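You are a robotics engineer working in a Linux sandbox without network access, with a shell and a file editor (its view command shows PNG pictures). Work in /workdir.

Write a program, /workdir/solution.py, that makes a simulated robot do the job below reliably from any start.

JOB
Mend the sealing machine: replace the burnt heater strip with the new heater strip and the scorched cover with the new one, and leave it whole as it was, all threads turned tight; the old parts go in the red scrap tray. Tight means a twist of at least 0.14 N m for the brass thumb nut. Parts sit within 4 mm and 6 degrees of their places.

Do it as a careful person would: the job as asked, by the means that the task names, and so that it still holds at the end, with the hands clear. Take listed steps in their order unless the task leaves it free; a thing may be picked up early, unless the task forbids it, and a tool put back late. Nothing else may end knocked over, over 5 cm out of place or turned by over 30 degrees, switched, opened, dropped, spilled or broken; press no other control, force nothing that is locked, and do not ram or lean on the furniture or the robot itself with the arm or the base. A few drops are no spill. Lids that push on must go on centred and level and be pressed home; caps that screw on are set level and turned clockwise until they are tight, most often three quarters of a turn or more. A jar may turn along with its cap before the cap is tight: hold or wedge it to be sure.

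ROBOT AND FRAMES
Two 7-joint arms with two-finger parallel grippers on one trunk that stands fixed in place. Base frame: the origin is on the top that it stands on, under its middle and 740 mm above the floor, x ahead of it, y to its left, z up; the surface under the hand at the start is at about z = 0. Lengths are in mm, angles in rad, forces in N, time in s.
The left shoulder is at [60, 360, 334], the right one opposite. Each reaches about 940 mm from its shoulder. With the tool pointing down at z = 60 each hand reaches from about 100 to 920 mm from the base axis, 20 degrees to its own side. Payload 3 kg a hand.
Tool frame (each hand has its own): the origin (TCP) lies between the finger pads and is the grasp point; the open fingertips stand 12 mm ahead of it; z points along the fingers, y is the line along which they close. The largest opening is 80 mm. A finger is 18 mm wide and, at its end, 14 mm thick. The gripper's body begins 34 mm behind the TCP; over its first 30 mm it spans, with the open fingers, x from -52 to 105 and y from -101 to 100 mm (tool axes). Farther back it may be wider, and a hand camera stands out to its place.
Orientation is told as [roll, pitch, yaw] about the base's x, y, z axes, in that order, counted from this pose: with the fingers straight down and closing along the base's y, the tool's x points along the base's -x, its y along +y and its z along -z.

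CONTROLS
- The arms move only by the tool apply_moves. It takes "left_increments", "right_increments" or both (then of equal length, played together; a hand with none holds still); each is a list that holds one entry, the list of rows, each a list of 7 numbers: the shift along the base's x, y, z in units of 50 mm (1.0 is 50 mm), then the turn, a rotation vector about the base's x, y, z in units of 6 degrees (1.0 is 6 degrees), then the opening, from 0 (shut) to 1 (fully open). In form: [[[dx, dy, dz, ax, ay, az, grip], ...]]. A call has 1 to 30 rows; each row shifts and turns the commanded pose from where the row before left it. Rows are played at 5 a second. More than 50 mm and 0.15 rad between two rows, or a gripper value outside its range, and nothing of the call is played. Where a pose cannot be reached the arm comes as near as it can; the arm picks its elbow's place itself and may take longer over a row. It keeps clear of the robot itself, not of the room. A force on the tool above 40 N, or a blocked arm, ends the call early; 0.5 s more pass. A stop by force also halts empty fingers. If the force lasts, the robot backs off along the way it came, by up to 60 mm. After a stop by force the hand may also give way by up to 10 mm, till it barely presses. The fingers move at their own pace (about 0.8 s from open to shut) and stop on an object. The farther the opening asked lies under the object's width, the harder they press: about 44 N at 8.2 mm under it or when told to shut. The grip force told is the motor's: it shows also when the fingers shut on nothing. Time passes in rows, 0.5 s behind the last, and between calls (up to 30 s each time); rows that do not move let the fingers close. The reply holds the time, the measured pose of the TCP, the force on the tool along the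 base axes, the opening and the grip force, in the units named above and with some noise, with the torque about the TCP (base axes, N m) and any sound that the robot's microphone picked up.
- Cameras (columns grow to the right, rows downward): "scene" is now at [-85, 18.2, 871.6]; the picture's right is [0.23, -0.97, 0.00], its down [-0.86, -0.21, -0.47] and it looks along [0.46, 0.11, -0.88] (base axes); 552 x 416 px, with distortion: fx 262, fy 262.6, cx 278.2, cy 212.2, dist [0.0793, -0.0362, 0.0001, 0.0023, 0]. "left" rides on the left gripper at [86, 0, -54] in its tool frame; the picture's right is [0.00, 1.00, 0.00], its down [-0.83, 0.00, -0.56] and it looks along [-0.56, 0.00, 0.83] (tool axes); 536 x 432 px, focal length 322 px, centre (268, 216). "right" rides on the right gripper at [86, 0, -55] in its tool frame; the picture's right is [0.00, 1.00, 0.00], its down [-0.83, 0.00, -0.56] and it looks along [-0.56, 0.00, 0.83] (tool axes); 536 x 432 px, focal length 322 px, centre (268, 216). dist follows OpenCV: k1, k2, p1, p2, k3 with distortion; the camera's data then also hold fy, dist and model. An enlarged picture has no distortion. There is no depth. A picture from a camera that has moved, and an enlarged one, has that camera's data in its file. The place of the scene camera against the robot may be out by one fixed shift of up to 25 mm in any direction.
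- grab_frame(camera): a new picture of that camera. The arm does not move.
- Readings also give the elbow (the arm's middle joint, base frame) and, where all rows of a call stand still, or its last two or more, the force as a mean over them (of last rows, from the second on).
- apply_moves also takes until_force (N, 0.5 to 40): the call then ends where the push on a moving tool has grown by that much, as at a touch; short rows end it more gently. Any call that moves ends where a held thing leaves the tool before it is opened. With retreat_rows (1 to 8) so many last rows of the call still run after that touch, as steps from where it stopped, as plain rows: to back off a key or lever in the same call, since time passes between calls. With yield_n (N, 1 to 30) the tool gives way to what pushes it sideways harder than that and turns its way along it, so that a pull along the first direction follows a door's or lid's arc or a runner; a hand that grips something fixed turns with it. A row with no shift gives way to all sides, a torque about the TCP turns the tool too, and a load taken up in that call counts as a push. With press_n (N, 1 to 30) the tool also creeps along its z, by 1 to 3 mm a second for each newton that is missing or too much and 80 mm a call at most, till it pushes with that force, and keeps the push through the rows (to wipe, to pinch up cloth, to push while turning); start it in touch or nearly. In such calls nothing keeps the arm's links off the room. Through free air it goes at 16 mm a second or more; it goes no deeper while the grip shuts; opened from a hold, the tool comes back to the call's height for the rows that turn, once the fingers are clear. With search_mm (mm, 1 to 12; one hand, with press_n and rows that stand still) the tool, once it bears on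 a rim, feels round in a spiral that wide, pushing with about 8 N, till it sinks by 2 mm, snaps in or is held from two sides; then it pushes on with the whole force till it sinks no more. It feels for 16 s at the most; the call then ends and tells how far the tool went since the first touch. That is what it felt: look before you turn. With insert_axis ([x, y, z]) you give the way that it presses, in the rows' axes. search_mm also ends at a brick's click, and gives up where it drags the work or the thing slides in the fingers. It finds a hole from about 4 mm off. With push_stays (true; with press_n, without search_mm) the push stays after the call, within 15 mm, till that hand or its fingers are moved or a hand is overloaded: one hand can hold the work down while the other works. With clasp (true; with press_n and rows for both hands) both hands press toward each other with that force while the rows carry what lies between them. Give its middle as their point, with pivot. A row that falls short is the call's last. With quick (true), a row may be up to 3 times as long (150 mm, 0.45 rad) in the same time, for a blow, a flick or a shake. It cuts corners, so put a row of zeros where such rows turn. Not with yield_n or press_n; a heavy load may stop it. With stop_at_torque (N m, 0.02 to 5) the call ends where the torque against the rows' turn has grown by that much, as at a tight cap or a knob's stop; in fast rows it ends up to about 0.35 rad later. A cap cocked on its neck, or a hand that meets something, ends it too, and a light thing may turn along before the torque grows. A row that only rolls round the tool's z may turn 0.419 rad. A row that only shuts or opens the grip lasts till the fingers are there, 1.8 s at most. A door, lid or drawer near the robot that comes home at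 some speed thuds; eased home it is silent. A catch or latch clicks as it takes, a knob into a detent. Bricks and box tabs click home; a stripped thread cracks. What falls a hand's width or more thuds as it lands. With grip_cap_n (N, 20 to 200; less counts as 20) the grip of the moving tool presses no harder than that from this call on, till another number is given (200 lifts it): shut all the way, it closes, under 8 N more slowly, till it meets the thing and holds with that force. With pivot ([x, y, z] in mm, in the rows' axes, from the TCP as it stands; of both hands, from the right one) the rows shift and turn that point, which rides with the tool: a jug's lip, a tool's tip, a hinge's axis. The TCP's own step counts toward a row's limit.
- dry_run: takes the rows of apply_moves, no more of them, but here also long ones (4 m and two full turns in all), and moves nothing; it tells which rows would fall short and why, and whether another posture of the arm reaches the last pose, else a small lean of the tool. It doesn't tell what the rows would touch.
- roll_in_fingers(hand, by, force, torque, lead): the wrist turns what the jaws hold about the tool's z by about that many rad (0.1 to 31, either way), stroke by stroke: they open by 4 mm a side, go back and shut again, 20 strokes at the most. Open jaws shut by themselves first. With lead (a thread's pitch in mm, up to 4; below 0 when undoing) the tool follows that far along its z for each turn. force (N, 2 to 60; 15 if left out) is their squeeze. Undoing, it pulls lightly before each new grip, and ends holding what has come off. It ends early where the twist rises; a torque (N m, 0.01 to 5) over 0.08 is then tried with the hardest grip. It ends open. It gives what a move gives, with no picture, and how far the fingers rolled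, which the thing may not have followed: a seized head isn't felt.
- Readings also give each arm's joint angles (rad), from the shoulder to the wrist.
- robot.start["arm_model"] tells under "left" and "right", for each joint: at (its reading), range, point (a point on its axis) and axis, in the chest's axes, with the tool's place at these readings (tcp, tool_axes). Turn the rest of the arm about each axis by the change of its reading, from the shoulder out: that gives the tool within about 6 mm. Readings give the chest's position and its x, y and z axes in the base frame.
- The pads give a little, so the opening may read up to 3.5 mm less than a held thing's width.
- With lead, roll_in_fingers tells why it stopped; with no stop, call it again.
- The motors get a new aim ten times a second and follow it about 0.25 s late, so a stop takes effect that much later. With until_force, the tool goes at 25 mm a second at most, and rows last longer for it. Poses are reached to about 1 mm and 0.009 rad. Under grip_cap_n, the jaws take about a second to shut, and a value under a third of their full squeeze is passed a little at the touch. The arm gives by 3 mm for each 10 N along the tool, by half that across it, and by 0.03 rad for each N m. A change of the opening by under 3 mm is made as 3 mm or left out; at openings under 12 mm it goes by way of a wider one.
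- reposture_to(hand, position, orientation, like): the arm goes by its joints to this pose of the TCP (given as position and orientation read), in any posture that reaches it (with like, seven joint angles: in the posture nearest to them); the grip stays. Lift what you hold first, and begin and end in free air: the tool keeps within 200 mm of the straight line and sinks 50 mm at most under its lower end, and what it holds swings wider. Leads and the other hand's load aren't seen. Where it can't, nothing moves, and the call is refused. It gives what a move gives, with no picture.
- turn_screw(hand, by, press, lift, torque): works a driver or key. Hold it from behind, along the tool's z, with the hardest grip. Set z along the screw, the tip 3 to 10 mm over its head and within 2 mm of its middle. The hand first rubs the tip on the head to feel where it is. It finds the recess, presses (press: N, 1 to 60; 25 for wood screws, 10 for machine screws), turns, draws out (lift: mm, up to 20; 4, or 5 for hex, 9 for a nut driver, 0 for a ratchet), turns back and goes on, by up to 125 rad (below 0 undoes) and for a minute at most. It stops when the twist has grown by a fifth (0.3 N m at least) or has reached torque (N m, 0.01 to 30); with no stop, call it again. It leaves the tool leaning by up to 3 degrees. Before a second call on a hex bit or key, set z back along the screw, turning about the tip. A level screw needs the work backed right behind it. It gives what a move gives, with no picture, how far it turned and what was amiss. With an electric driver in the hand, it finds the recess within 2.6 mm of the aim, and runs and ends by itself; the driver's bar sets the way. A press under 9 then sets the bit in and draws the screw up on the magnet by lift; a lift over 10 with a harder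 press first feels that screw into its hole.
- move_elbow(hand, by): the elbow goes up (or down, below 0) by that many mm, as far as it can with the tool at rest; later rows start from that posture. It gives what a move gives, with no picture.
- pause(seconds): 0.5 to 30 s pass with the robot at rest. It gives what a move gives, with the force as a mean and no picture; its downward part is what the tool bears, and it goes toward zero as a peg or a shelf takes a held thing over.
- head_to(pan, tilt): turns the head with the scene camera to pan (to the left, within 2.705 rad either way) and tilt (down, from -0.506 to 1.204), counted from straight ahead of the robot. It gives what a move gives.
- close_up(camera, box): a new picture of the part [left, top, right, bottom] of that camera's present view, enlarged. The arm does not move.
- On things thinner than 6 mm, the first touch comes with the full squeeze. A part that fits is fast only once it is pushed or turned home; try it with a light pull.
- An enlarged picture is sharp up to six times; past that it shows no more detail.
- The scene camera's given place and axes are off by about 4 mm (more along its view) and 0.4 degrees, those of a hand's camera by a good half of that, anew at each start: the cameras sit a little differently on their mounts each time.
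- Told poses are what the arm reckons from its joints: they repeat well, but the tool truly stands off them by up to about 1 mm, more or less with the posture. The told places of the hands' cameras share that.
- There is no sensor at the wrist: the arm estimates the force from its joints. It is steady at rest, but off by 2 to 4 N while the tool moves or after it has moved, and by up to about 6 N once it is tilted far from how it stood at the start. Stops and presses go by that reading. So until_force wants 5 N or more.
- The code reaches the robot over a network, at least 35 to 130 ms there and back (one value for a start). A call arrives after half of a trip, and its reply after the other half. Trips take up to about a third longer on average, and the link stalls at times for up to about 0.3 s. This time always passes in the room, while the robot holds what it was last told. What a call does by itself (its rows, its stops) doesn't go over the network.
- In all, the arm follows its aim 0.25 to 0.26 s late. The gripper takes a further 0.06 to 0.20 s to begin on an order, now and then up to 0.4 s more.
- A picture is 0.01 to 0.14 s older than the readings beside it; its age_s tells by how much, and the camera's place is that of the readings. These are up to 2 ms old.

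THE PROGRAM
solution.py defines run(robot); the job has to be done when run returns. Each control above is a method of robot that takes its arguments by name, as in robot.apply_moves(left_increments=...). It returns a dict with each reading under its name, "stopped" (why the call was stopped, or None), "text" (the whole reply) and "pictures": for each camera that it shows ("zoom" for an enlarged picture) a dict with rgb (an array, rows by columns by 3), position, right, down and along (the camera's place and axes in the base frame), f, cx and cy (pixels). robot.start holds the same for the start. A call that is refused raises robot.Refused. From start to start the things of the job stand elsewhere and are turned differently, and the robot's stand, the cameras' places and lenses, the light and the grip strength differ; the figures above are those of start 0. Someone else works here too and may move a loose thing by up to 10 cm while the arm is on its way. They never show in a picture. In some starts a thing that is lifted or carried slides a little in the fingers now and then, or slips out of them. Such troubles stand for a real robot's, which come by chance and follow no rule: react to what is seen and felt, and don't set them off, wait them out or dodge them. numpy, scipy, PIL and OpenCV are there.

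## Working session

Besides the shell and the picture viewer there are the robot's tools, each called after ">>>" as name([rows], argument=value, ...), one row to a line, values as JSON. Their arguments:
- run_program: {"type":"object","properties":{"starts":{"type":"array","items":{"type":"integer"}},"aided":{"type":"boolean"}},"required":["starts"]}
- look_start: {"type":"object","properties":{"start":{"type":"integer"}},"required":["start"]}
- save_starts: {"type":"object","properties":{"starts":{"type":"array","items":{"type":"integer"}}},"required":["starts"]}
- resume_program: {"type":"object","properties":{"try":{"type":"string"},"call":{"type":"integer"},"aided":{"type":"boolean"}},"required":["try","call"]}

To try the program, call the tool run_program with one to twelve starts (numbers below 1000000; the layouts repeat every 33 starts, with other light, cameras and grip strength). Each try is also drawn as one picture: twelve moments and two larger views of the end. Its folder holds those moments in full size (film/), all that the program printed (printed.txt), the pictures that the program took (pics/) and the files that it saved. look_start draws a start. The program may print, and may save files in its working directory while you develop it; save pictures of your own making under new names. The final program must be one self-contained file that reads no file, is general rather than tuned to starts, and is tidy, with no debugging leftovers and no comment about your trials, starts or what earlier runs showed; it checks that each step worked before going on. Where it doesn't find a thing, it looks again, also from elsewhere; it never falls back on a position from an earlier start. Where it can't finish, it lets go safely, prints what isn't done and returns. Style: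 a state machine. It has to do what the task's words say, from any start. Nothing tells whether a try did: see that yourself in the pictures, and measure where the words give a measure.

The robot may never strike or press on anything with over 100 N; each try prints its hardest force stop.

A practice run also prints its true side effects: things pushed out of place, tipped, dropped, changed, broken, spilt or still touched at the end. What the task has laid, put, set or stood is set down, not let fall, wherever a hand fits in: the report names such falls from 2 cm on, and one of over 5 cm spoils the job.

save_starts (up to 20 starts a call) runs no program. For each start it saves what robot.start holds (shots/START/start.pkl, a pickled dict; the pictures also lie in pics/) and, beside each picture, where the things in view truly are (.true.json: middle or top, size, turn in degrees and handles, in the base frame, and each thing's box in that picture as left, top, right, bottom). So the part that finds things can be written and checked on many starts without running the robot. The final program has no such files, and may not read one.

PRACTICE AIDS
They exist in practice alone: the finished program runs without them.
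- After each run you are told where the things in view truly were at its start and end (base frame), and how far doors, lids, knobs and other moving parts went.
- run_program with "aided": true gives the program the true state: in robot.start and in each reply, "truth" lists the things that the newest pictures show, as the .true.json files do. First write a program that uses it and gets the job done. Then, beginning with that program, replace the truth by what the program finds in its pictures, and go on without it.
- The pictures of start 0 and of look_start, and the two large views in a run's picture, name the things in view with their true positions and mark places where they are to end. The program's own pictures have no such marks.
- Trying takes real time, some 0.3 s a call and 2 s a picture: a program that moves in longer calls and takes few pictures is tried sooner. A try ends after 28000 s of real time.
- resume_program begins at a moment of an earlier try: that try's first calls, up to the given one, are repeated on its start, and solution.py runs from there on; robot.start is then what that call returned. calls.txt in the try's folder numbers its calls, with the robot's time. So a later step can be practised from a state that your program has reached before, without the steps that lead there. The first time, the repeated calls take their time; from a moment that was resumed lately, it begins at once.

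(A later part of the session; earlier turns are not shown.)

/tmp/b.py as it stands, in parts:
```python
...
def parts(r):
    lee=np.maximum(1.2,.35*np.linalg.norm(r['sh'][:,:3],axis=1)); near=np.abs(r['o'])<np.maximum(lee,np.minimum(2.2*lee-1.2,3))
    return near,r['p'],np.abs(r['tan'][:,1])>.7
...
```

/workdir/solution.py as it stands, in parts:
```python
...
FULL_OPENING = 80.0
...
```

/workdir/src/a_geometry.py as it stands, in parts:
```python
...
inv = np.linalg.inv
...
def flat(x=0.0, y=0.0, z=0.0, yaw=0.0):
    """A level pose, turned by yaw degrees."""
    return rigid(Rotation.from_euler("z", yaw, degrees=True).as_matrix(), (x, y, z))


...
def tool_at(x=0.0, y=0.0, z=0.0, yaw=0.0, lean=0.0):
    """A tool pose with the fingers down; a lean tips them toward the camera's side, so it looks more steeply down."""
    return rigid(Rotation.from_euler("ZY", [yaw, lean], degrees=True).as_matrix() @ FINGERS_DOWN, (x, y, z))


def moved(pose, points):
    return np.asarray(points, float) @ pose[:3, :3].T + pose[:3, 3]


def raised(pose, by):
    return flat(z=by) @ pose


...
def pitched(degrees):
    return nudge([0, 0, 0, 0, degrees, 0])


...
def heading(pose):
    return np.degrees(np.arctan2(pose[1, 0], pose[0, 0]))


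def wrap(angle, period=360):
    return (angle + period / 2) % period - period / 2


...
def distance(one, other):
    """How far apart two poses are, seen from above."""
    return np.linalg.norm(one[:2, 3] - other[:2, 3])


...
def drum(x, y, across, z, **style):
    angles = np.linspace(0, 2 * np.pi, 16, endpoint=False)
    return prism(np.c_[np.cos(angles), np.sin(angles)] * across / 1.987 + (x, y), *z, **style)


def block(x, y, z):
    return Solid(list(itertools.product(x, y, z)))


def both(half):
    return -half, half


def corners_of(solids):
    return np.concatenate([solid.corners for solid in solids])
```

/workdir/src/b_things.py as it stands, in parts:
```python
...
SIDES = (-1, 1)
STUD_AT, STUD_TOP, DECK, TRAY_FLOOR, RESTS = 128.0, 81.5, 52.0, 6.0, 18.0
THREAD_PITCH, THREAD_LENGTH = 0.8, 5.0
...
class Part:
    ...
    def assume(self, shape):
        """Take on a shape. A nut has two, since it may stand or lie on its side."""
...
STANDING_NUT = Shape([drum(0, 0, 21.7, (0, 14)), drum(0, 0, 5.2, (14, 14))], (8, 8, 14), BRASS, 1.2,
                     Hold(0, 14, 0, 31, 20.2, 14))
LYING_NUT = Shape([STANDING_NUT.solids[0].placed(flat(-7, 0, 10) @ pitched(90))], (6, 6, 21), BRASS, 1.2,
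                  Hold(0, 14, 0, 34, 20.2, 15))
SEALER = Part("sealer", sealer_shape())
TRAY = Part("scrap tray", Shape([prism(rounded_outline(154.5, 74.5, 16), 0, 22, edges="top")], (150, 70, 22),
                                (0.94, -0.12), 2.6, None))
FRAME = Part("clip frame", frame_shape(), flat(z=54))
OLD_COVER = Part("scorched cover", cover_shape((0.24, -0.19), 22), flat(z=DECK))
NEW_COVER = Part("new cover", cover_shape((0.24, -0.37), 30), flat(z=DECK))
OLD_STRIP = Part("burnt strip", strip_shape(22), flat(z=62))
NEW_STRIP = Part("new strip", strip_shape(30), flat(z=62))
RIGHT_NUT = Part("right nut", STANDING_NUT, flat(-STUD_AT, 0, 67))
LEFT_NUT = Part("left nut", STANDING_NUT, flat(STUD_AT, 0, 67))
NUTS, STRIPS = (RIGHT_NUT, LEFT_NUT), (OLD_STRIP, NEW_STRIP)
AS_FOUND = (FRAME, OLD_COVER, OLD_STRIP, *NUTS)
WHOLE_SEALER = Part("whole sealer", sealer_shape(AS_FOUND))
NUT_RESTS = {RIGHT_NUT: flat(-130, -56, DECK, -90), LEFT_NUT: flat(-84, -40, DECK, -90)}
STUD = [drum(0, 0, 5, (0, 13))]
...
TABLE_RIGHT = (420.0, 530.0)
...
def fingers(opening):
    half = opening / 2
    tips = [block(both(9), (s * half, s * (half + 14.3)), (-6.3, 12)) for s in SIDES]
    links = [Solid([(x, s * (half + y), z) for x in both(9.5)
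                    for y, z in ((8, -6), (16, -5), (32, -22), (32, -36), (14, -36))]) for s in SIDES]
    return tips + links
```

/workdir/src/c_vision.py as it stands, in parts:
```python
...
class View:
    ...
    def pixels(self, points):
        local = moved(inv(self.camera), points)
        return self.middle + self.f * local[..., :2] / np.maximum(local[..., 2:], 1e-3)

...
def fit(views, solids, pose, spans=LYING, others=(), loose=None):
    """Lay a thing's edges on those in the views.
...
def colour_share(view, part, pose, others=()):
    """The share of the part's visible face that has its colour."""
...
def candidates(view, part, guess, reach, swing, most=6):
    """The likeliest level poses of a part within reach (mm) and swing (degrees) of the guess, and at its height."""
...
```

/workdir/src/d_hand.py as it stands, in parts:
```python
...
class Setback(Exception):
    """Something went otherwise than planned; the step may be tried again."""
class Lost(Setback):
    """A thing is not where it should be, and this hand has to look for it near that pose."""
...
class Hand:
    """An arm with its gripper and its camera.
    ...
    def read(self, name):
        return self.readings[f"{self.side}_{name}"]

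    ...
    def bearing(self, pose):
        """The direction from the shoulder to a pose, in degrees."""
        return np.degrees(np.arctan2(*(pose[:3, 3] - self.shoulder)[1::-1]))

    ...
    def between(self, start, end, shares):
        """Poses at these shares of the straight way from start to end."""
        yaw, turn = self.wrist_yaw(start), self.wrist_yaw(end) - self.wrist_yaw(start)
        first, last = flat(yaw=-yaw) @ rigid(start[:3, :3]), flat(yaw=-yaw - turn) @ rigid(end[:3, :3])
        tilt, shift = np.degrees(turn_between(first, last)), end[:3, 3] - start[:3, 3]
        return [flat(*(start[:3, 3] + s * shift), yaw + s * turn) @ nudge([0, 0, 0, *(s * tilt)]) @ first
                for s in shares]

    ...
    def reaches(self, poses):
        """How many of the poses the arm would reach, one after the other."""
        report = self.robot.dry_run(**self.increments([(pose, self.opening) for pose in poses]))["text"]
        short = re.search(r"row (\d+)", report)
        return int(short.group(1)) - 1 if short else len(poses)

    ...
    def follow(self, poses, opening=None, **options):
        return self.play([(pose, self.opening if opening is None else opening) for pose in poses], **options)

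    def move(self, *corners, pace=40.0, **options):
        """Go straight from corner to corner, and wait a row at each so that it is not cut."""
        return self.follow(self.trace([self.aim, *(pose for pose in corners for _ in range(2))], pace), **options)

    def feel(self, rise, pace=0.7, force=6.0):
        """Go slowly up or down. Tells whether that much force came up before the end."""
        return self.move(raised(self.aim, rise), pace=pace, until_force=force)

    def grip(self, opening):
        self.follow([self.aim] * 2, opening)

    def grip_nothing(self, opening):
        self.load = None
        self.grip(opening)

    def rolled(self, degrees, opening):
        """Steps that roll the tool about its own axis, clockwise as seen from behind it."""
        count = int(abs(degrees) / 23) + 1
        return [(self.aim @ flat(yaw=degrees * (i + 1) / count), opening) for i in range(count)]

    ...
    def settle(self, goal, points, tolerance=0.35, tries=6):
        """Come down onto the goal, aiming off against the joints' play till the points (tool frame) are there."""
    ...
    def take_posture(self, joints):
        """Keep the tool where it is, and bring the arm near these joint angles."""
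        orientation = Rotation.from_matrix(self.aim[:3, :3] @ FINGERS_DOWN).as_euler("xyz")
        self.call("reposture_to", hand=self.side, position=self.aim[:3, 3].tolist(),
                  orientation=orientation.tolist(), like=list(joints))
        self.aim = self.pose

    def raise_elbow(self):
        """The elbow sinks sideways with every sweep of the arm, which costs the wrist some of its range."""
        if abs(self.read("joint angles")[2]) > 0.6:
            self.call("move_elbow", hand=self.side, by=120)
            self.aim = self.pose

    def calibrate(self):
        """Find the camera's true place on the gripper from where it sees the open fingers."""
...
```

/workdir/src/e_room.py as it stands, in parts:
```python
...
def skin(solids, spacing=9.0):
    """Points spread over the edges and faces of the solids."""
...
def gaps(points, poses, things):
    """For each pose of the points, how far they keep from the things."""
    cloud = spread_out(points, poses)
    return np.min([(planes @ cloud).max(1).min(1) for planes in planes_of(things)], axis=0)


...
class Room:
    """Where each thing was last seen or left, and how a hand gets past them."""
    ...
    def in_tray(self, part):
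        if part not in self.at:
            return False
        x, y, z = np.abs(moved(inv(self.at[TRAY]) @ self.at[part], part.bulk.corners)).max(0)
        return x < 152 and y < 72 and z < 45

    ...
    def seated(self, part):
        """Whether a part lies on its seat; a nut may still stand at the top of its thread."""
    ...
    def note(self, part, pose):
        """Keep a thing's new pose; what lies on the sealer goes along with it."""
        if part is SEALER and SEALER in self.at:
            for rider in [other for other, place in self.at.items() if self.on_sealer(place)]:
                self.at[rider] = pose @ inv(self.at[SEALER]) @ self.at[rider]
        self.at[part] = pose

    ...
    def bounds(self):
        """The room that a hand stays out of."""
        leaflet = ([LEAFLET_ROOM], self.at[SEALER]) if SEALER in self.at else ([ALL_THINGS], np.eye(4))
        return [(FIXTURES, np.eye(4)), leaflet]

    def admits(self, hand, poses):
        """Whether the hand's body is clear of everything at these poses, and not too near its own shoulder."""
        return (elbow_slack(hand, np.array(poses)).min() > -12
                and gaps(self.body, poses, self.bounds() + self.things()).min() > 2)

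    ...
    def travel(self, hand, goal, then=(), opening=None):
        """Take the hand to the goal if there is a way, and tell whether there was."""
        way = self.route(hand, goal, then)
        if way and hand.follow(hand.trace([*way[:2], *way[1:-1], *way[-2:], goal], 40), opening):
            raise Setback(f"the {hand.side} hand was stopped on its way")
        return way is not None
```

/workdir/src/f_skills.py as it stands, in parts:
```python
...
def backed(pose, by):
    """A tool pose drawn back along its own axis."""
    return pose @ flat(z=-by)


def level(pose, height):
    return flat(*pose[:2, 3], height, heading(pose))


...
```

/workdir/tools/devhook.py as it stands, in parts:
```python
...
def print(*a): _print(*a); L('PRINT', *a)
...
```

View /workdir/start0/pics/000_scene.png

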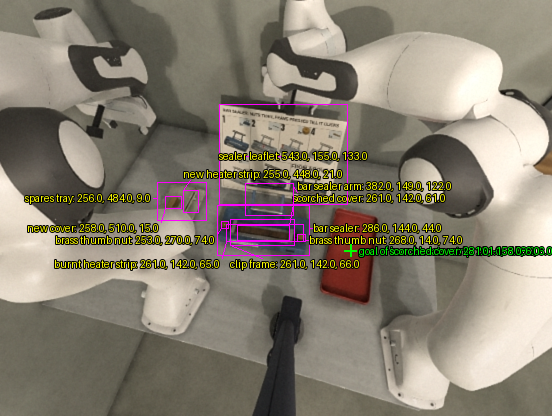

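View /workdir/runs/027_start13/film.png

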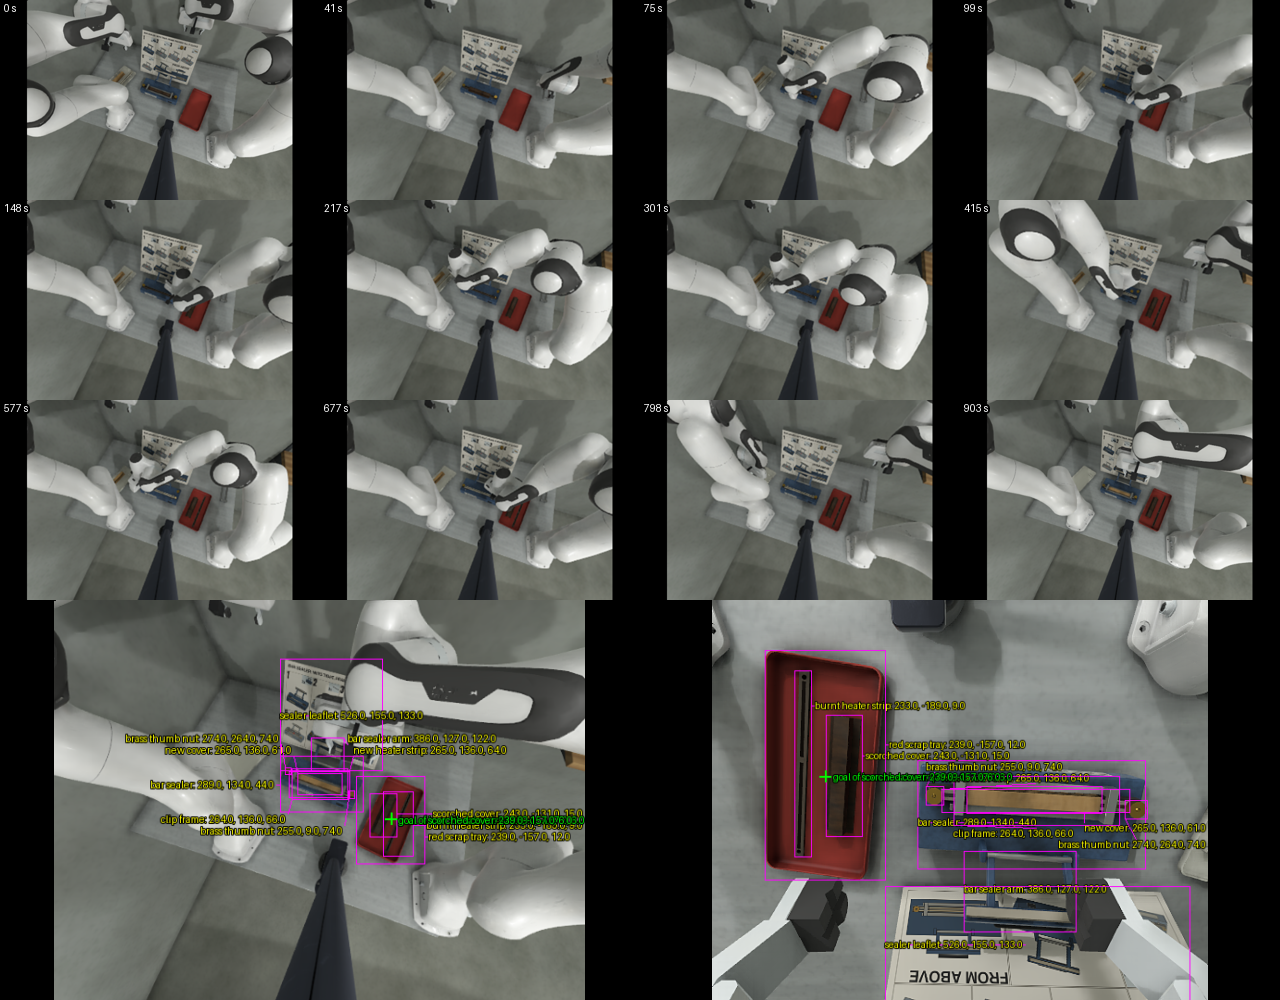

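```bash
cd /workdir; mkdir -p bak/mid; cp src/*.py bak/mid/; rm src/f_skills.py src/g_job.py
cat > src/f_looking.py <<'E'
# ---------------------------------------------------------------------------------------------------- finding things

# Where the camera goes, about the place where a thing went missing; and the heights at which it is looked for.
SEARCH_ROUND = ((0, 0), (0, -90), (-80, 0), (0, 90), (80, 0), (0, -230), (0, 230), (-150, -130), (-150, 130),
                (190, -130), (190, 130))
SEARCH_HEIGHTS = (3, 19, 35, 52, 66)


def lookouts(hand, place, away):
    """Tool poses from which the camera looks at a place from that far away, the steepest views first."""
    for lean, yaw in itertools.product((30, 10, -10), (0, hand.bearing(place))):
        tool = tool_at(yaw=yaw, lean=lean)
        yield flat(*place[:3, 3] - moved(tool @ hand.mount, (0, 0, away))) @ tool


def rested(pose):
    """A pose that is nearly level and nearly on one of the surfaces, laid on that surface."""
    height = min(SURFACES, key=lambda z: abs(z - pose[2, 3]))
    return level(pose, height) if abs(height - pose[2, 3]) < 3.1 and tilt(pose) < 3 else pose


class Looker:
    """Both hands, and how they keep track of the things with their cameras."""

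    def __init__(self, robot):
        readings = dict(robot.start)
        self.left, self.right = Hand(robot, "left", readings), Hand(robot, "right", readings)
        self.room = Room()
        self.at = self.room.at

    def go(self, hand, goal, **options):
        if not self.room.travel(hand, goal, **options):
            raise Setback(f"the {hand.side} hand finds no way")

    def look_at(self, hand, place, away):
        """Turn the hand's camera on a place. Tells whether the hand got there."""
        opening = None if hand.load else FULL_OPENING
        return any(self.room.travel(hand, pose, opening=opening) for pose in lookouts(hand, place, away))

    def look(self, hand, box=None):
        """A view from the hand; a whole one also tells anew how its load lies in the fingers."""
        view = hand.view(box)
        if hand.load and box is None:
            self.check_hold(hand, view)
        if hand.load:
            view.screens.append(([hand.load.bulk], hand.pose @ hand.held))
        return view

    def check_hold(self, hand, view):
        """Find how the load lies in the fingers. It may have slid down, and tipped about the line between them."""
        part = hand.load
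        spans = (0, 0, 2, 0, 0, 0) if part in NUTS else (3, 0, 1.5, 0, 2, 0)
        loose = (0, 0.2, 0, 0, 0, 0) if part in NUTS else (0, 0.3, 0, 0, 0, 0.5)

        def slid(sink, tip):
            seen = fit([view], part.solids, raised(hand.pose @ pitched(tip) @ hand.held, -sink), spans, loose=loose)
            return seen._replace(support=seen.support - 0.003 * (abs(sink) + abs(tip)))

        best = slid(0, 0)
        if best.support < 0.85:
            tips = (0,) if part in NUTS else range(-12, 13, 4)
            best = max((slid(sink, tip) for sink in (-2, 0, 3, 6, 9) for tip in tips), key=lambda seen: seen.support)
        if best.support > 0.5:
            hand.held = inv(hand.pose) @ best.pose

    def judged(self, views, part, seen):
        """A fit, with no support where the colour is wrong or where the part's twin is known to lie."""
        others = self.room.things(part)
        coloured = np.mean([colour_share(view, part, seen.pose, others) for view in views]) > 0.4
        twin = any(other is not part and other.kind == part.kind and distance(place, seen.pose) < 12
                   for other, place in self.at.items())
        return seen if coloured and not twin else seen._replace(support=0.0, merit=0.0)

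    def match(self, views, part, pose):
        """Fit a part that lies near a pose, as high and as tilted as that."""
        spans = (4, 4, 0, 0, 0, 0 if part.round else 2 if part.length > 30 else 10)
        seen = fit(views, part.solids, pose, spans, self.room.things(part), loose=(0, 0, 0.7, 0, 0, 0))
        return self.judged(views, part, seen._replace(pose=pose @ level(inv(pose) @ seen.pose, 0)))

    def scan(self, view, part, guess, reach, swing):
        """Fits of a part at its likeliest places round a guess."""
        found = [self.match([view], part, pose) for pose in candidates(view, part, guess, reach, swing)]
        return [seen for seen in found if seen.spread[:2].max() < 1.5]

    def find(self, hand, part, middle):
        """Look for a part that has not been seen yet, far round the middle of where it belongs."""
        if part not in self.at:
            best = max(self.scan(self.look(hand), part, middle, 180, 35), key=lambda seen: seen.merit, default=None)
            if best is None or best.support < (0.5 if part.tint else 0.65):
                raise Lost(hand, part, middle, "is not in sight")
            self.room.note(part, best.pose)

    def spot(self, hand, part, view=None):
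        """See a part where it was left, or else near there. Returns how far it was off."""
        view, known = view or self.look(hand), self.at[part]
        stayed = best = self.match([view], part, known)
        if stayed.support < 0.9:
            best = max([stayed, *self.scan(view, part, known, 130, 20)],
                       key=lambda seen: seen.merit + 0.06 * (seen is stayed))
        off = distance(best.pose, known) + abs(np.radians(heading(inv(known) @ best.pose))) * part.length / 2
        if best.support < (0.8 if off > 12 else 0.5 if part.tint else 0.65):
            raise Lost(hand, part, known, "is not seen where it was left")
        self.room.note(part, best.pose)
        return off

    def recognise(self, views, part, guess):
        """The best fit to several views of a part that lies anyhow near a guess, and the shape that it has there."""
        found = []
        ways = [(STANDING_NUT, 0), *((LYING_NUT, yaw) for yaw in range(0, 180, 30))]
        for shape, yaw in ways if part in NUTS else [(part.shape, 0)]:
            part.assume(shape)
            others, pose = self.room.things(part), guess @ flat(yaw=yaw)
            if part in NUTS:
                stages = [(6, 6, 10, 0, 0, 0), (2, 2, 2, 0, 0, 0 if part.round else 15)]
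            else:
                stages = [(0, 8, 10, 0, 20, 4), (25, 2, 2, 0, 0, 0)] if part.hold else [(12, 12, 0, 0, 0, 3)]
            for spans in stages:
                seen = fit(views, part.solids, pose, spans, others, loose=(3, 3, 3, 4, 4, 2) if part.hold else None)
                pose = seen.pose
            found.append((self.judged(views, part, seen), shape))
        return max(found, key=lambda entry: entry[0].merit)

    def seek(self, hand, part, near):
        """Look down round a place from one side after the other till the views agree on where a part lies."""
        views, guesses = [], []
        for shift in SEARCH_ROUND:
            place = level(flat(*shift) @ near, 30)
            if self.look_at(hand, place, 220 + 0.6 * part.length):
                views.append(self.look(hand))
                if part in NUTS:
                    part.assume(STANDING_NUT)
                for height in SEARCH_HEIGHTS if part.hold else (0,):
                    guesses += candidates(views[-1], part, level(place, height), 170, 50, 2)
            if len(views) > 2 and guesses:
                found = [self.recognise(views, part, guess) for guess in guesses]
                seen, shape = max(found, key=lambda entry: entry[0].merit)
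                guesses = []
                if seen.support > 0.7 and seen.spread[:3].max() < 1.5:
                    part.assume(shape)
                    self.room.note(part, rested(seen.pose))
                    return
        raise Setback(f"the {part.name} is nowhere to be seen")
E
cat > src/g_handling.py <<'E'
# ------------------------------------------------------------------------------------------------ taking and putting

HIGH_HOVER, LOW_HOVER = 85.0, 32.0


class Handler(Looker):
    """What both hands can do with any part."""

    def turns(self, hand, part):
        """The poses that are the same to a part, each with a cost: it is best with the camera toward the own arm."""
        pose = self.at[part]
        if part.round:
            square = heading(self.at[SEALER]) - 90 - heading(pose)
            return [(pose @ flat(yaw=square + yaw), abs(yaw) / 45) for yaw in range(-150, 181, 30)]
        return [(way, abs(wrap(heading(way) - hand.bearing(way))) / 20) for way in (pose, pose @ flat(yaw=180))]

    def grasps(self, hand, part):
        """Ways to hold a part with room for the hand, the handiest first: the part's pose, and the tool's in that."""
        along, height, lean, opening, _, side = part.hold
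        floor = 0 if moved(self.at[part], part.bulk.corners)[:, 2].min() < 3 else TRAY_FLOOR
        tips, things = skin(fingers(opening), 5), [*self.room.things(part), ([TABLE], flat(z=floor))]
        shifts = (0,) if part in NUTS else (0, 25, -25, 50, -50)
        options = [(cost + abs(other - lean) / 7 + abs(shift) / 25, pose, tool_at(-along - shift, 0, height, 0, other))
                   for pose, cost in self.turns(hand, part) for other in range(-10, 39, 8) for shift in shifts]
        for _, pose, grasp in sorted(options, key=lambda option: option[0]):
            rises = [raised(grasp, rise) for rise in np.arange(0, side - 2 - moved(grasp, tips)[:, 2].min(), 0.5)]
            free = np.flatnonzero(gaps(tips, pose @ np.array(rises), things) > 1) if rises else []
            if len(free) and self.room.admits(hand, [pose @ rises[free[0]]]):
                yield pose, rises[free[0]]

    def hover(self, hand, part, skip):
        """Bring the hand over a part, passing by so many ways to hold it. Returns the grasp in the part's frame."""
        grasps = list(itertools.islice(self.grasps(hand, part), 14))
        for pose, grasp in grasps[skip:] + grasps[:skip]:
            if self.room.travel(hand, backed(pose @ grasp, HIGH_HOVER), [pose @ grasp], part.hold.opening):
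                self.at[part] = pose
                hand.raise_elbow()
                return grasp
        raise Setback(f"the {hand.side} hand cannot get at the {part.name}")

    def close_in(self, hand, part, grasp):
        """From the hover, bring the open fingers round a part, watching that it stays. Tells whether they are."""
        watched = SEALER if part in STRIPS and self.room.seated(part) else part
        if self.spot(hand, watched) > 8:
            return False
        hand.move(backed(self.at[part] @ grasp, LOW_HOVER))
        if self.spot(hand, watched) > 8:
            return False
        goal = self.at[part] @ grasp
        hand.settle(backed(goal, LOW_HOVER), [(0, 0, 0), (0, 40, 0)], 0.6, 3)
        start = hand.aim
        hand.creep(backed(start, -LOW_HOVER))
        if (inv(goal) @ hand.pose)[2, 3] > -2.5 and self.spot(hand, watched) < 3:
            return True
        hand.move(backed(start, 20))
        return False

    def close_on(self, hand, part):
        """Shut the fingers on a part, which centres and squares it between them. Tells whether they have it."""
        hand.grip(0)
        if abs(hand.read("width") - part.hold.width) > 2.2:
            hand.grip(part.hold.opening)
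            return False
        lying = inv(hand.pose) @ self.at.pop(part)
        hand.load = part
        hand.held = flat(lying[0, 3], 0, lying[2, 3]) @ pitched(np.degrees(np.arctan2(lying[0, 2], lying[2, 2])))
        return True

    def lift(self, hand, part, pull):
        """Get hold of a part and pull it up with no more than that force. Tells whether it came; if not it is left."""
        for attempt in range(6):
            grasp = self.hover(hand, part, max(attempt - 1, 0))
            if self.close_in(hand, part, grasp):
                if self.close_on(hand, part):
                    break
                hand.move(backed(hand.aim, HIGH_HOVER))
        else:
            raise Setback(f"the fingers do not get hold of the {part.name}")
        start = hand.aim
        if hand.feel(24, 1.5, pull):
            hand.move(start, pace=2.5, until_force=8)
            self.let_go(hand)
            return False
        hand.move(raised(hand.aim, 10))
        return True

    def take(self, hand, part, pull=12.0):
        if hand.load is not part and not self.lift(hand, part, pull):
            raise Setback(f"the {part.name} does not come free")

    def let_go(self, hand, place=None):
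        """Open the fingers and draw back. The load stays at the place, or else as it was held."""
        part = hand.load
        self.at[part] = hand.pose @ hand.held if place is None else place
        hand.grip_nothing(part.hold.opening)
        hand.move(backed(hand.aim, 20), pace=10)
        hand.move(backed(hand.aim, HIGH_HOVER - 20))

    def lower_onto(self, hand, place, above, tolerance=0.35, slow=30.0):
        """Lower the load from that far above a place till it touches. Returns how far it then is above the place."""
        goal, half = place @ inv(hand.held), hand.load.length / 2
        hand.settle(raised(goal, above), moved(hand.held, [(-half, 0, 0), (half, 0, 0)]), tolerance)
        hand.creep(raised(hand.aim, goal[2, 3] - hand.pose[2, 3] - 3), slow, 6)
        if hand.pose[2, 3] - goal[2, 3] > 1.5:
            self.look(hand)
        return (hand.pose @ hand.held - place)[2, 3]

    def landing(self, hand, place, tip):
        """The load's pose when, tipped by so much, it or the fingers touch the floor of a place."""
        load = corners_of(hand.load.solids)
        pose = place @ pitched(tip) @ flat(z=-load[:, 2].mean() * bool(tip))
        points = np.r_[load, moved(inv(hand.held), corners_of(fingers(hand.hold_opening)))]
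        return raised(pose, place[2, 3] - moved(pose, points)[:, 2].min())

    def put(self, hand, places, tips=(0,)):
        """Set the load down on the first of the places that the hand can get to."""
        for tip, place in itertools.product(tips, places):
            goal = self.landing(hand, place, tip) @ inv(hand.held)
            if self.room.travel(hand, raised(goal, 32), [goal]):
                break
        else:
            raise Setback(f"there is no room for the {hand.load.name}")
        self.look(hand)
        if self.lower_onto(hand, self.landing(hand, place, tip), 20, 1.5, 9) > 5:
            hand.move(raised(hand.aim, 25), pace=10)
            raise Setback(f"the {hand.load.name} does not come to lie")
        hand.move(raised(hand.aim, 1.5))
        self.let_go(hand, place)
E
cat > src/h_job.py <<'E'
# ------------------------------------------------------------------------------------------------------------ the job

RUNNING_GRIP, STROKE_OPENING = 15.2, 29.0
TIGHT_TWIST = 0.14
OVERLOOK = {"left": tool_at(330, 460, 320, 0, 30), "right": tool_at(230, 40, 355, 0, 20)}
ASIDE = {"left": tool_at(520, 440, 420), "right": tool_at(400, -250, 350)}
# The left arm's joints for work, and with its shoulder turned away so that the right hand gets at the left nut.
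LEFT_AT_WORK = (-0.25, -0.3, 0.1, 2.17, 0.0, 1.27, -0.2)
LEFT_TUCKED_AWAY = (1.0, -0.57, -0.97, 2.14, -0.47, 1.37, 0.2)
# Shifts along and across the jaw, tried in turn where a part does not go onto its seat.
AIMS_OFF = ((0, 0), (0, 0), (1.4, 0), (-1.4, 0), (0, 1.2), (0, -1.2))


class Mechanic(Handler):
    """What is done to the sealer's parts."""

    def overlook(self, hand):
        """Take a hand to where it sees its side of the table; its camera is measured the first time."""
        for shift in (0, -50, 50):
            self.go(hand, flat(shift, shift / 2) @ OVERLOOK[hand.side], opening=FULL_OPENING)
            if hand.mount is not None or hand.calibrate():
                return
        raise Setback(f"the {hand.side} camera does not make out the fingers")

    def tuck_left_away(self):
        self.go(self.left, ASIDE["left"], opening=FULL_OPENING)
        self.left.take_posture(LEFT_TUCKED_AWAY)

    def bring_left_in(self):
        if distance(self.right.aim, ASIDE["right"]) > 20:
            self.go(self.right, ASIDE["right"])
        if distance(self.left.aim, ASIDE["left"]) < 20:
            self.left.take_posture(LEFT_AT_WORK)

    def free_places(self):
        """Places on the table for the frame, the best first: roomy, and neither near the arm's foot nor the wall."""
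        edge = min(-TABLE_RIGHT[0], self.at[SEALER][1, 3] - TABLE_RIGHT[1])
        places = [flat(x, y, 0, yaw) for x in range(370, 551, 30) for y in range(-480, -99, 15) for yaw in (0, 90)]
        outline = skin([block(both(102), both(48), (0, 24))], 12)
        room = gaps(outline, places, [([TRAY.bulk], self.at[TRAY]), *self.room.bounds(), *self.room.things()])
        room = np.minimum(room, [moved(place, FRAME.bulk.corners)[:, 1].min() - edge for place in places])
        awkward = [abs(place[0, 3] - 460) / 6 + heading(place) / 6 - place[1, 3] / 30 for place in places]
        return [places[i] for i in np.argsort(awkward - np.minimum(room, 35))[:12] if room[i] > 5]

    def tray_places(self, part):
        """Places in the scrap tray with room for a part and the fingers: the cover on the left, the strip on the right.

        Those a little above the floor come last; they are for where the hand would meet the sealer.
        """
        rows = (25, 33, 15, -33) if part is OLD_COVER else (-32, -38, -24, -16, 20, 30, 38)
        play, beside = 143 - part.length / 2, part.hold.opening / 2 + 14
        outline = skin([block(both(part.length / 2), both(beside), (0, 5))])
        for rise, turn, y, x in itertools.product((0, 9), (0, 180), rows, (0, 0.5, -0.5, 1, -1)):
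            place = self.at[TRAY] @ flat(x * play, y, TRAY_FLOOR + rise, turn)
            if gaps(outline, [place], self.room.things())[0] > 1:
                yield place

    def look_into_tray(self):
        """See where the scrap tray stands, and what should lie in it."""
        hand, inside = self.right, [part for part in SCRAP if self.room.in_tray(part)]
        if not self.look_at(hand, self.at[TRAY] @ flat(-25), 310):
            raise Setback("the right hand does not get over the scrap tray")
        view = self.look(hand)
        for part in (TRAY, *inside):
            self.spot(hand, part, view)

    def scrap(self, part):
        hand = self.right
        if hand.load:
            self.look_into_tray()
        if not self.room.in_tray(part):
            self.take(hand, part)
            self.put(hand, self.tray_places(part))
            self.at[part] = level(self.at[part], TRAY_FLOOR)
        self.look_into_tray()
        if not self.room.in_tray(part):
            raise Setback(f"the {part.name} is not in the tray")

    def fit_on(self, hand, part, above, slack):
        """Carry a part to its seat on the sealer, lower it till it bears there, and see that it stays."""
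        turn = flat(yaw=180 if hand is self.left else 0)
        for aim_off in AIMS_OFF:
            goal = self.room.seat(part) @ turn @ inv(hand.held)
            self.go(hand, flat(*self.at[SEALER][:2, 1] * 25) @ raised(goal, above + 15), then=[goal])
            hand.raise_elbow()
            self.spot(hand, SEALER)
            place = self.room.seat(part) @ flat(*aim_off) @ turn
            if self.lower_onto(hand, place, above) < slack:
                self.let_go(hand, place)
                return
            hand.move(raised(hand.aim, above + 10), pace=4)
        raise Setback(f"the {part.name} does not go onto its seat")

    def put_on(self, hand, part, above, slack):
        if not self.room.seated(part):
            self.take(hand, part)
            self.fit_on(hand, part, above, slack)
            self.spot(hand, part)
        if not self.room.seated(part):
            raise Setback(f"the {part.name} does not lie on its seat")

    def over_stud(self, nut):
        """Bring the right hand over a nut's stud. Returns the yaws between which it can roll there."""
        hand, seat = self.right, self.room.seat(nut)
        toward_left_arm = self.left.bearing(seat) + 180
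        middle = toward_left_arm if nut is LEFT_NUT else heading(seat) - 20
        low, high = (tool_at(*seat[:2, 3], seat[2, 3] + above, middle) for above in (nut.hold.height, 46))
        self.go(hand, high, then=[low], opening=None if hand.load else nut.hold.opening)
        hand.raise_elbow()
        free = [min(hand.reaches([pose @ flat(yaw=-side * yaw) for yaw in range(0, 101, 5)]) for pose in (low, high))
                for side in SIDES]
        ends = [middle + side * (5 * count - 15) for side, count in zip(SIDES, free)]
        if ends[1] - ends[0] < 30:
            raise Setback(f"there is no room to turn the {nut.name}")
        return ends

    def locate_stud(self, nut, ends, solids, travel=0.0):
        """From two sides, where the stud truly is, or the nut that may stand up to travel above its seat."""
        hand, views, close_ups = self.right, [], []
        middle, half = np.mean(ends), min(np.ptp(ends) / 2, 40)
        for yaw in (middle - half, middle + half):
            hand.move(tool_at(*hand.aim[:3, 3], yaw))
            views.append(self.look(hand))
            u, v = views[-1].pixels(moved(self.room.seat(nut), (0, 0, 9)))
            close_ups.append(self.look(hand, [int(u - 80), int(v - 64), int(u + 80), int(v + 65)]))
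        sealer = self.match(views, SEALER, self.at[SEALER])
        if sealer.support > 0.3:
            self.room.note(SEALER, sealer.pose)
        fits = [fit(close_ups, solids, raised(self.room.seat(nut), rise), (2.5, 2.5, 0, 0, 0, 0),
                    loose=(0, 0, 0.7, 0, 0, 0)) for rise in np.arange(0, travel + 1, 1.25)]
        seen = max(fits, key=lambda seen: seen.support)
        if seen.support < 0.4:
            raise Lost(hand, SEALER, self.at[SEALER], f"does not show the place of the {nut.name}")
        return level(seen.pose, seen.pose[2, 3] if travel else self.room.seat(nut)[2, 3])

    def get_round(self, nut):
        """Bring the open fingers round a nut on its stud. Returns the degrees that they can roll there."""
        hand = self.right
        ends = self.over_stud(nut)
        self.at[nut] = self.locate_stud(nut, ends, nut.solids, THREAD_LENGTH)
        grasp = tool_at(*moved(self.at[nut], (0, 0, nut.hold.height)), np.mean(ends))
        hand.settle(raised(grasp, 22), [(0, 0, 0)], 0.3)
        hand.creep(raised(hand.aim, -22), 0)
        if hand.pose[2, 3] - grasp[2, 3] > 2.5:
            raise Setback(f"the fingers do not get round the {nut.name}")
        return np.ptp(ends)

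    def gap_under(self, nut):
        return self.at[nut][2, 3] - self.room.seat(nut)[2, 3]

    def spin(self, nut, turns, sweep_, grip=RUNNING_GRIP):
        """Turn a nut on (or off, below 0) in strokes of sweep_ degrees about the hand's present yaw."""
        hand = self.right
        strokes = int(np.ceil(360 * abs(turns) / sweep_))
        stroke = 360 * turns / strokes
        hand.play(hand.rolled(-stroke / 2, STROKE_OPENING))
        for _ in range(strokes):
            start, forth, gap = hand.aim, hand.rolled(stroke, grip), self.gap_under(nut)
            rise = np.clip(gap - THREAD_PITCH * stroke / 360, 0, THREAD_LENGTH) - gap
            back = [pose for pose, _ in reversed(forth)] + [start, raised(start, rise)]
            if hand.play([(start, grip), *forth, forth[-1], *((pose, STROKE_OPENING) for pose in back)]):
                hand.grip(STROKE_OPENING)
                raise Setback(f"the hand was stopped while turning the {nut.name}")
            self.at[nut] = raised(self.at[nut], rise)
        hand.play(hand.rolled(stroke / 2, STROKE_OPENING))

    def unscrew(self, nut):
        hand, sweep_ = self.right, self.get_round(nut)
        for turns in (max((THREAD_LENGTH - self.gap_under(nut)) / THREAD_PITCH + 0.25, 0.5), 1.0, 1.0, 2.0):
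            self.spin(nut, -0.5, sweep_, grip=0)
            self.spin(nut, -turns, sweep_)
            start = hand.aim
            if not self.close_on(hand, nut):
                raise Setback(f"the {nut.name} is not between the fingers")
            if not hand.feel(14, 1.0, 8):
                hand.move(raised(hand.aim, 14))
                return
            hand.grip_nothing(STROKE_OPENING)
            self.at[nut] = start @ hand.held
            hand.move(start)
        raise Setback(f"the {nut.name} does not come off")

    def park(self, nut):
        """Stand a nut on the sealer's deck. One that lay on its side is tipped so far that it falls onto its face."""
        hand, outline = self.right, skin([drum(0, 0, 60, (3, 14))])
        rests = [self.at[SEALER] @ rest for rest in NUT_RESTS[::1 if nut is RIGHT_NUT else -1]]
        twin = [([other.bulk], self.at[other]) for other in NUTS if other in self.at]
        rests = [rest for rest in rests if not twin or gaps(outline, [rest], twin)[0] > 0]
        if nut.round:
            self.put(hand, [rest @ flat(yaw=yaw) for yaw in (0, 90, -90) for rest in rests])
        else:
            self.put(hand, [rest @ flat(yaw=yaw) for yaw in (-90, 0, 90) for rest in rests], (-65, -55, 55, 65))
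            nut.assume(STANDING_NUT)
        self.spot(hand, nut)

    def nut_off(self, nut):
        if self.room.seated(nut):
            self.unscrew(nut)
        self.take(self.right, nut)
        self.park(nut)

    def nut_on(self, nut):
        """Set a nut on its stud and run it down."""
        hand = self.right
        self.take(hand, nut)
        if not nut.round or tilt(FINGERS_UP @ hand.held) > 8:
            self.park(nut)
            self.take(hand, nut)
        for aim_off in AIMS_OFF:
            ends = self.over_stud(nut)
            seat = self.locate_stud(nut, ends, STUD)
            place = flat(*moved(seat, (*aim_off, THREAD_LENGTH)), np.mean(ends))
            if self.lower_onto(hand, place, 13, 0.25) < 2.5:
                hand.grip_nothing(STROKE_OPENING)
                self.at[nut] = place
                hand.move(tool_at(*hand.aim[:2, 3], place[2, 3] + nut.hold.height + 0.5, np.mean(ends)))
                self.spin(nut, THREAD_LENGTH / THREAD_PITCH + 0.25, np.ptp(ends))
                hand.move(raised(hand.aim, 30), pace=10)
                return
            hand.move(raised(hand.aim, 18), pace=4)
        raise Setback(f"the {nut.name} does not go onto its stud")

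    def bears_twist(self, sweep_):
        """Turn the nut on in the hardest grip. It is tight once its corners force the fingers apart under twist.

        The stroke ends there, since past a corner the squeeze would turn it back.
        """
        hand, middle = self.right, self.right.aim
        hand.play(hand.rolled(-sweep_ / 2, STROKE_OPENING))
        slack, widths, twist, tight = hand.twist(), [], 0.0, False
        hand.grip(0)
        while not tight and len(widths) < sweep_ // 4:
            hand.play(hand.rolled(4, 0) * 2)
            widths.append(hand.read("width"))
            twist = max(twist, hand.read("torque")[2] - slack)
            tight = twist > TIGHT_TWIST and widths[-1] > min(widths) + 0.5
        hand.grip(STROKE_OPENING)
        hand.move(middle)
        return tight

    def tighten(self, nut):
        """Turn a nut on till it is seen down on the strip and felt tight. Tells whether it got so."""
        for _ in range(4):
            sweep_, gap = self.get_round(nut), self.gap_under(nut)
            tight = gap < 1.5 and self.bears_twist(min(sweep_, 80))
            if not tight:
                self.spin(nut, max(gap / THREAD_PITCH, 0) + 0.5, sweep_)
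            self.right.move(raised(self.right.aim, 30), pace=10)
            if tight:
                return True
        return False

    def press_frame(self):
        """Press on the frame's rails, harder and harder. Tells whether it was heard to click home."""
        hand, rails = self.right, self.room.seat(FRAME) @ tool_at(0, 0, 20)
        self.go(hand, raised(rails, 25), then=[raised(rails, 2)], opening=29)
        hand.settle(raised(rails, 10), [(0, 0, 0)], 0.6, 3)
        hand.feel(-14)
        hand.heard = ""
        for force in (12, 19, 24, 29):
            if "snap" not in hand.heard:
                hand.follow([hand.pose] * 8, press_n=force)
        hand.move(raised(hand.pose, 70), pace=10)
        return "snap" in hand.heard


class Job(Mechanic):
    """The state machine. Each state is a method that returns the next state's name.

    A state that meets a setback begins anew, and skips what is already done. Where a thing has been lost, the state
    retrieve comes between.
    """

    def __init__(self, robot):
        super().__init__(robot)
        self.state, self.interrupted, self.loss = "find_sealer", None, None

    def find_sealer(self):
        for hand in (self.right, self.left):
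            hand.move(raised(hand.aim, max(350 - hand.aim[2, 3], 0)), opening=FULL_OPENING)
        self.overlook(self.right)
        self.find(self.right, WHOLE_SEALER, flat(250, 100, 0, 90))
        self.at[SEALER] = self.at.pop(WHOLE_SEALER)
        for part in AS_FOUND:
            self.at[part] = self.room.seat(part)
        return "find_tray"

    def find_tray(self):
        beside = flat(-40, -300) @ flat(*self.at[SEALER][:2, 3]) @ flat(55)
        self.look_at(self.right, beside, 400)
        self.find(self.right, TRAY, beside)
        self.tuck_left_away()
        return "frame_off"

    def frame_off(self):
        if FRAME not in self.at or self.at[FRAME][2, 3] > 0 or not self.room.clear_of_all(FRAME):
            self.take(self.right, FRAME, pull=32)
            self.put(self.right, self.free_places())
            self.spot(self.right, FRAME)
        return "old_cover_out"

    def old_cover_out(self):
        self.scrap(OLD_COVER)
        return "right_nut_off"

    def right_nut_off(self):
        self.nut_off(RIGHT_NUT)
        return "left_nut_off"

    def left_nut_off(self):
        self.nut_off(LEFT_NUT)
        return "old_strip_out"

    def old_strip_out(self):
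        self.scrap(OLD_STRIP)
        return "find_spares"

    def find_spares(self):
        self.bring_left_in()
        self.overlook(self.left)
        self.find(self.left, NEW_STRIP, flat(300, 420, RESTS))
        self.find(self.left, NEW_COVER, flat(300, 480, TRAY_FLOOR))
        return "new_strip_on"

    def new_strip_on(self):
        self.put_on(self.left, NEW_STRIP, 23, 2.5)
        self.tuck_left_away()
        return "left_nut_on"

    def left_nut_on(self):
        if not self.room.seated(LEFT_NUT):
            self.nut_on(LEFT_NUT)
        return "left_nut_tight"

    def left_nut_tight(self):
        if self.tighten(LEFT_NUT):
            return "right_nut_on"
        self.unscrew(LEFT_NUT)
        return "left_nut_on"

    def right_nut_on(self):
        if not self.room.seated(RIGHT_NUT):
            self.nut_on(RIGHT_NUT)
        return "right_nut_tight"

    def right_nut_tight(self):
        if self.tighten(RIGHT_NUT):
            return "new_cover_on"
        self.unscrew(RIGHT_NUT)
        return "right_nut_on"

    def new_cover_on(self):
        self.bring_left_in()
        self.put_on(self.left, NEW_COVER, 19, 2.5)
        self.tuck_left_away()
        return "frame_on"

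    def frame_on(self):
        self.put_on(self.right, FRAME, 20, 3.5)
        return "frame_home"

    def frame_home(self):
        if self.press_frame() or not self.lift(self.right, FRAME, pull=7):
            return "inspect"
        return "frame_on"

    def inspect(self):
        hand = self.right
        self.look_into_tray()
        for part in SCRAP:
            if not self.room.in_tray(part):
                self.scrap(part)
        self.look_at(hand, self.at[SEALER] @ flat(0, 30, DECK), 260)
        view = self.look(hand)
        for part in (SEALER, FRAME):
            self.spot(hand, part, view)
        return "hands_clear" if self.room.seated(FRAME) else "frame_on"

    def hands_clear(self):
        self.go(self.right, ASIDE["right"], opening=FULL_OPENING)
        return "done"

    def retrieve(self):
        hand = self.loss.hand
        hand.move(raised(hand.aim, max(min(50, 200 - hand.aim[2, 3]), 0)), pace=10)
        self.seek(hand, self.loss.part, self.loss.near)
        return self.interrupted

    def give_up(self):
        """Set down what is held, lift the hands away, and tell what is left to do."""
        for hand in (self.left, self.right):
            try:
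                if hand.load:
                    hand.creep(raised(hand.aim, -hand.aim[2, 3]), 10)
                    self.let_go(hand)
                hand.move(raised(hand.aim, max(200 - hand.aim[2, 3], 0)), pace=15, until_force=15)
            except (Setback, hand.robot.Refused) as trouble:
                print(f"While letting go: {trouble}.")
        stuck = self.interrupted if self.state == "retrieve" else self.state
        print("Not done:", ", ".join(step.replace("_", " ") for step in STEPS[STEPS.index(stuck):]))

    def work(self):
        visits = Counter()
        while self.state != "done":
            visits[self.state] += 1
            if visits[self.state] > MOST_VISITS:
                return self.give_up()
            try:
                self.state = getattr(self, self.state)()
                if self.interrupted == self.state:
                    visits["retrieve"] = 0
            except Lost as loss:
                print(f"{self.state}: {loss}.")
                if self.state != "retrieve":
                    self.interrupted = self.state
                self.state, self.loss = "retrieve", loss
            except (Setback, self.left.robot.Refused) as trouble:
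                print(f"{self.state}: {trouble}.")
        print("The sealer is mended.")


STEPS = ("find_sealer", "find_tray", "frame_off", "old_cover_out", "right_nut_off", "left_nut_off", "old_strip_out",
         "find_spares", "new_strip_on", "left_nut_on", "left_nut_tight", "right_nut_on", "right_nut_tight",
         "new_cover_on", "frame_on", "frame_home", "inspect", "hands_clear")
MOST_VISITS = 7


def run(robot):
    Job(robot).work()
E
```

```text
(no output)
```

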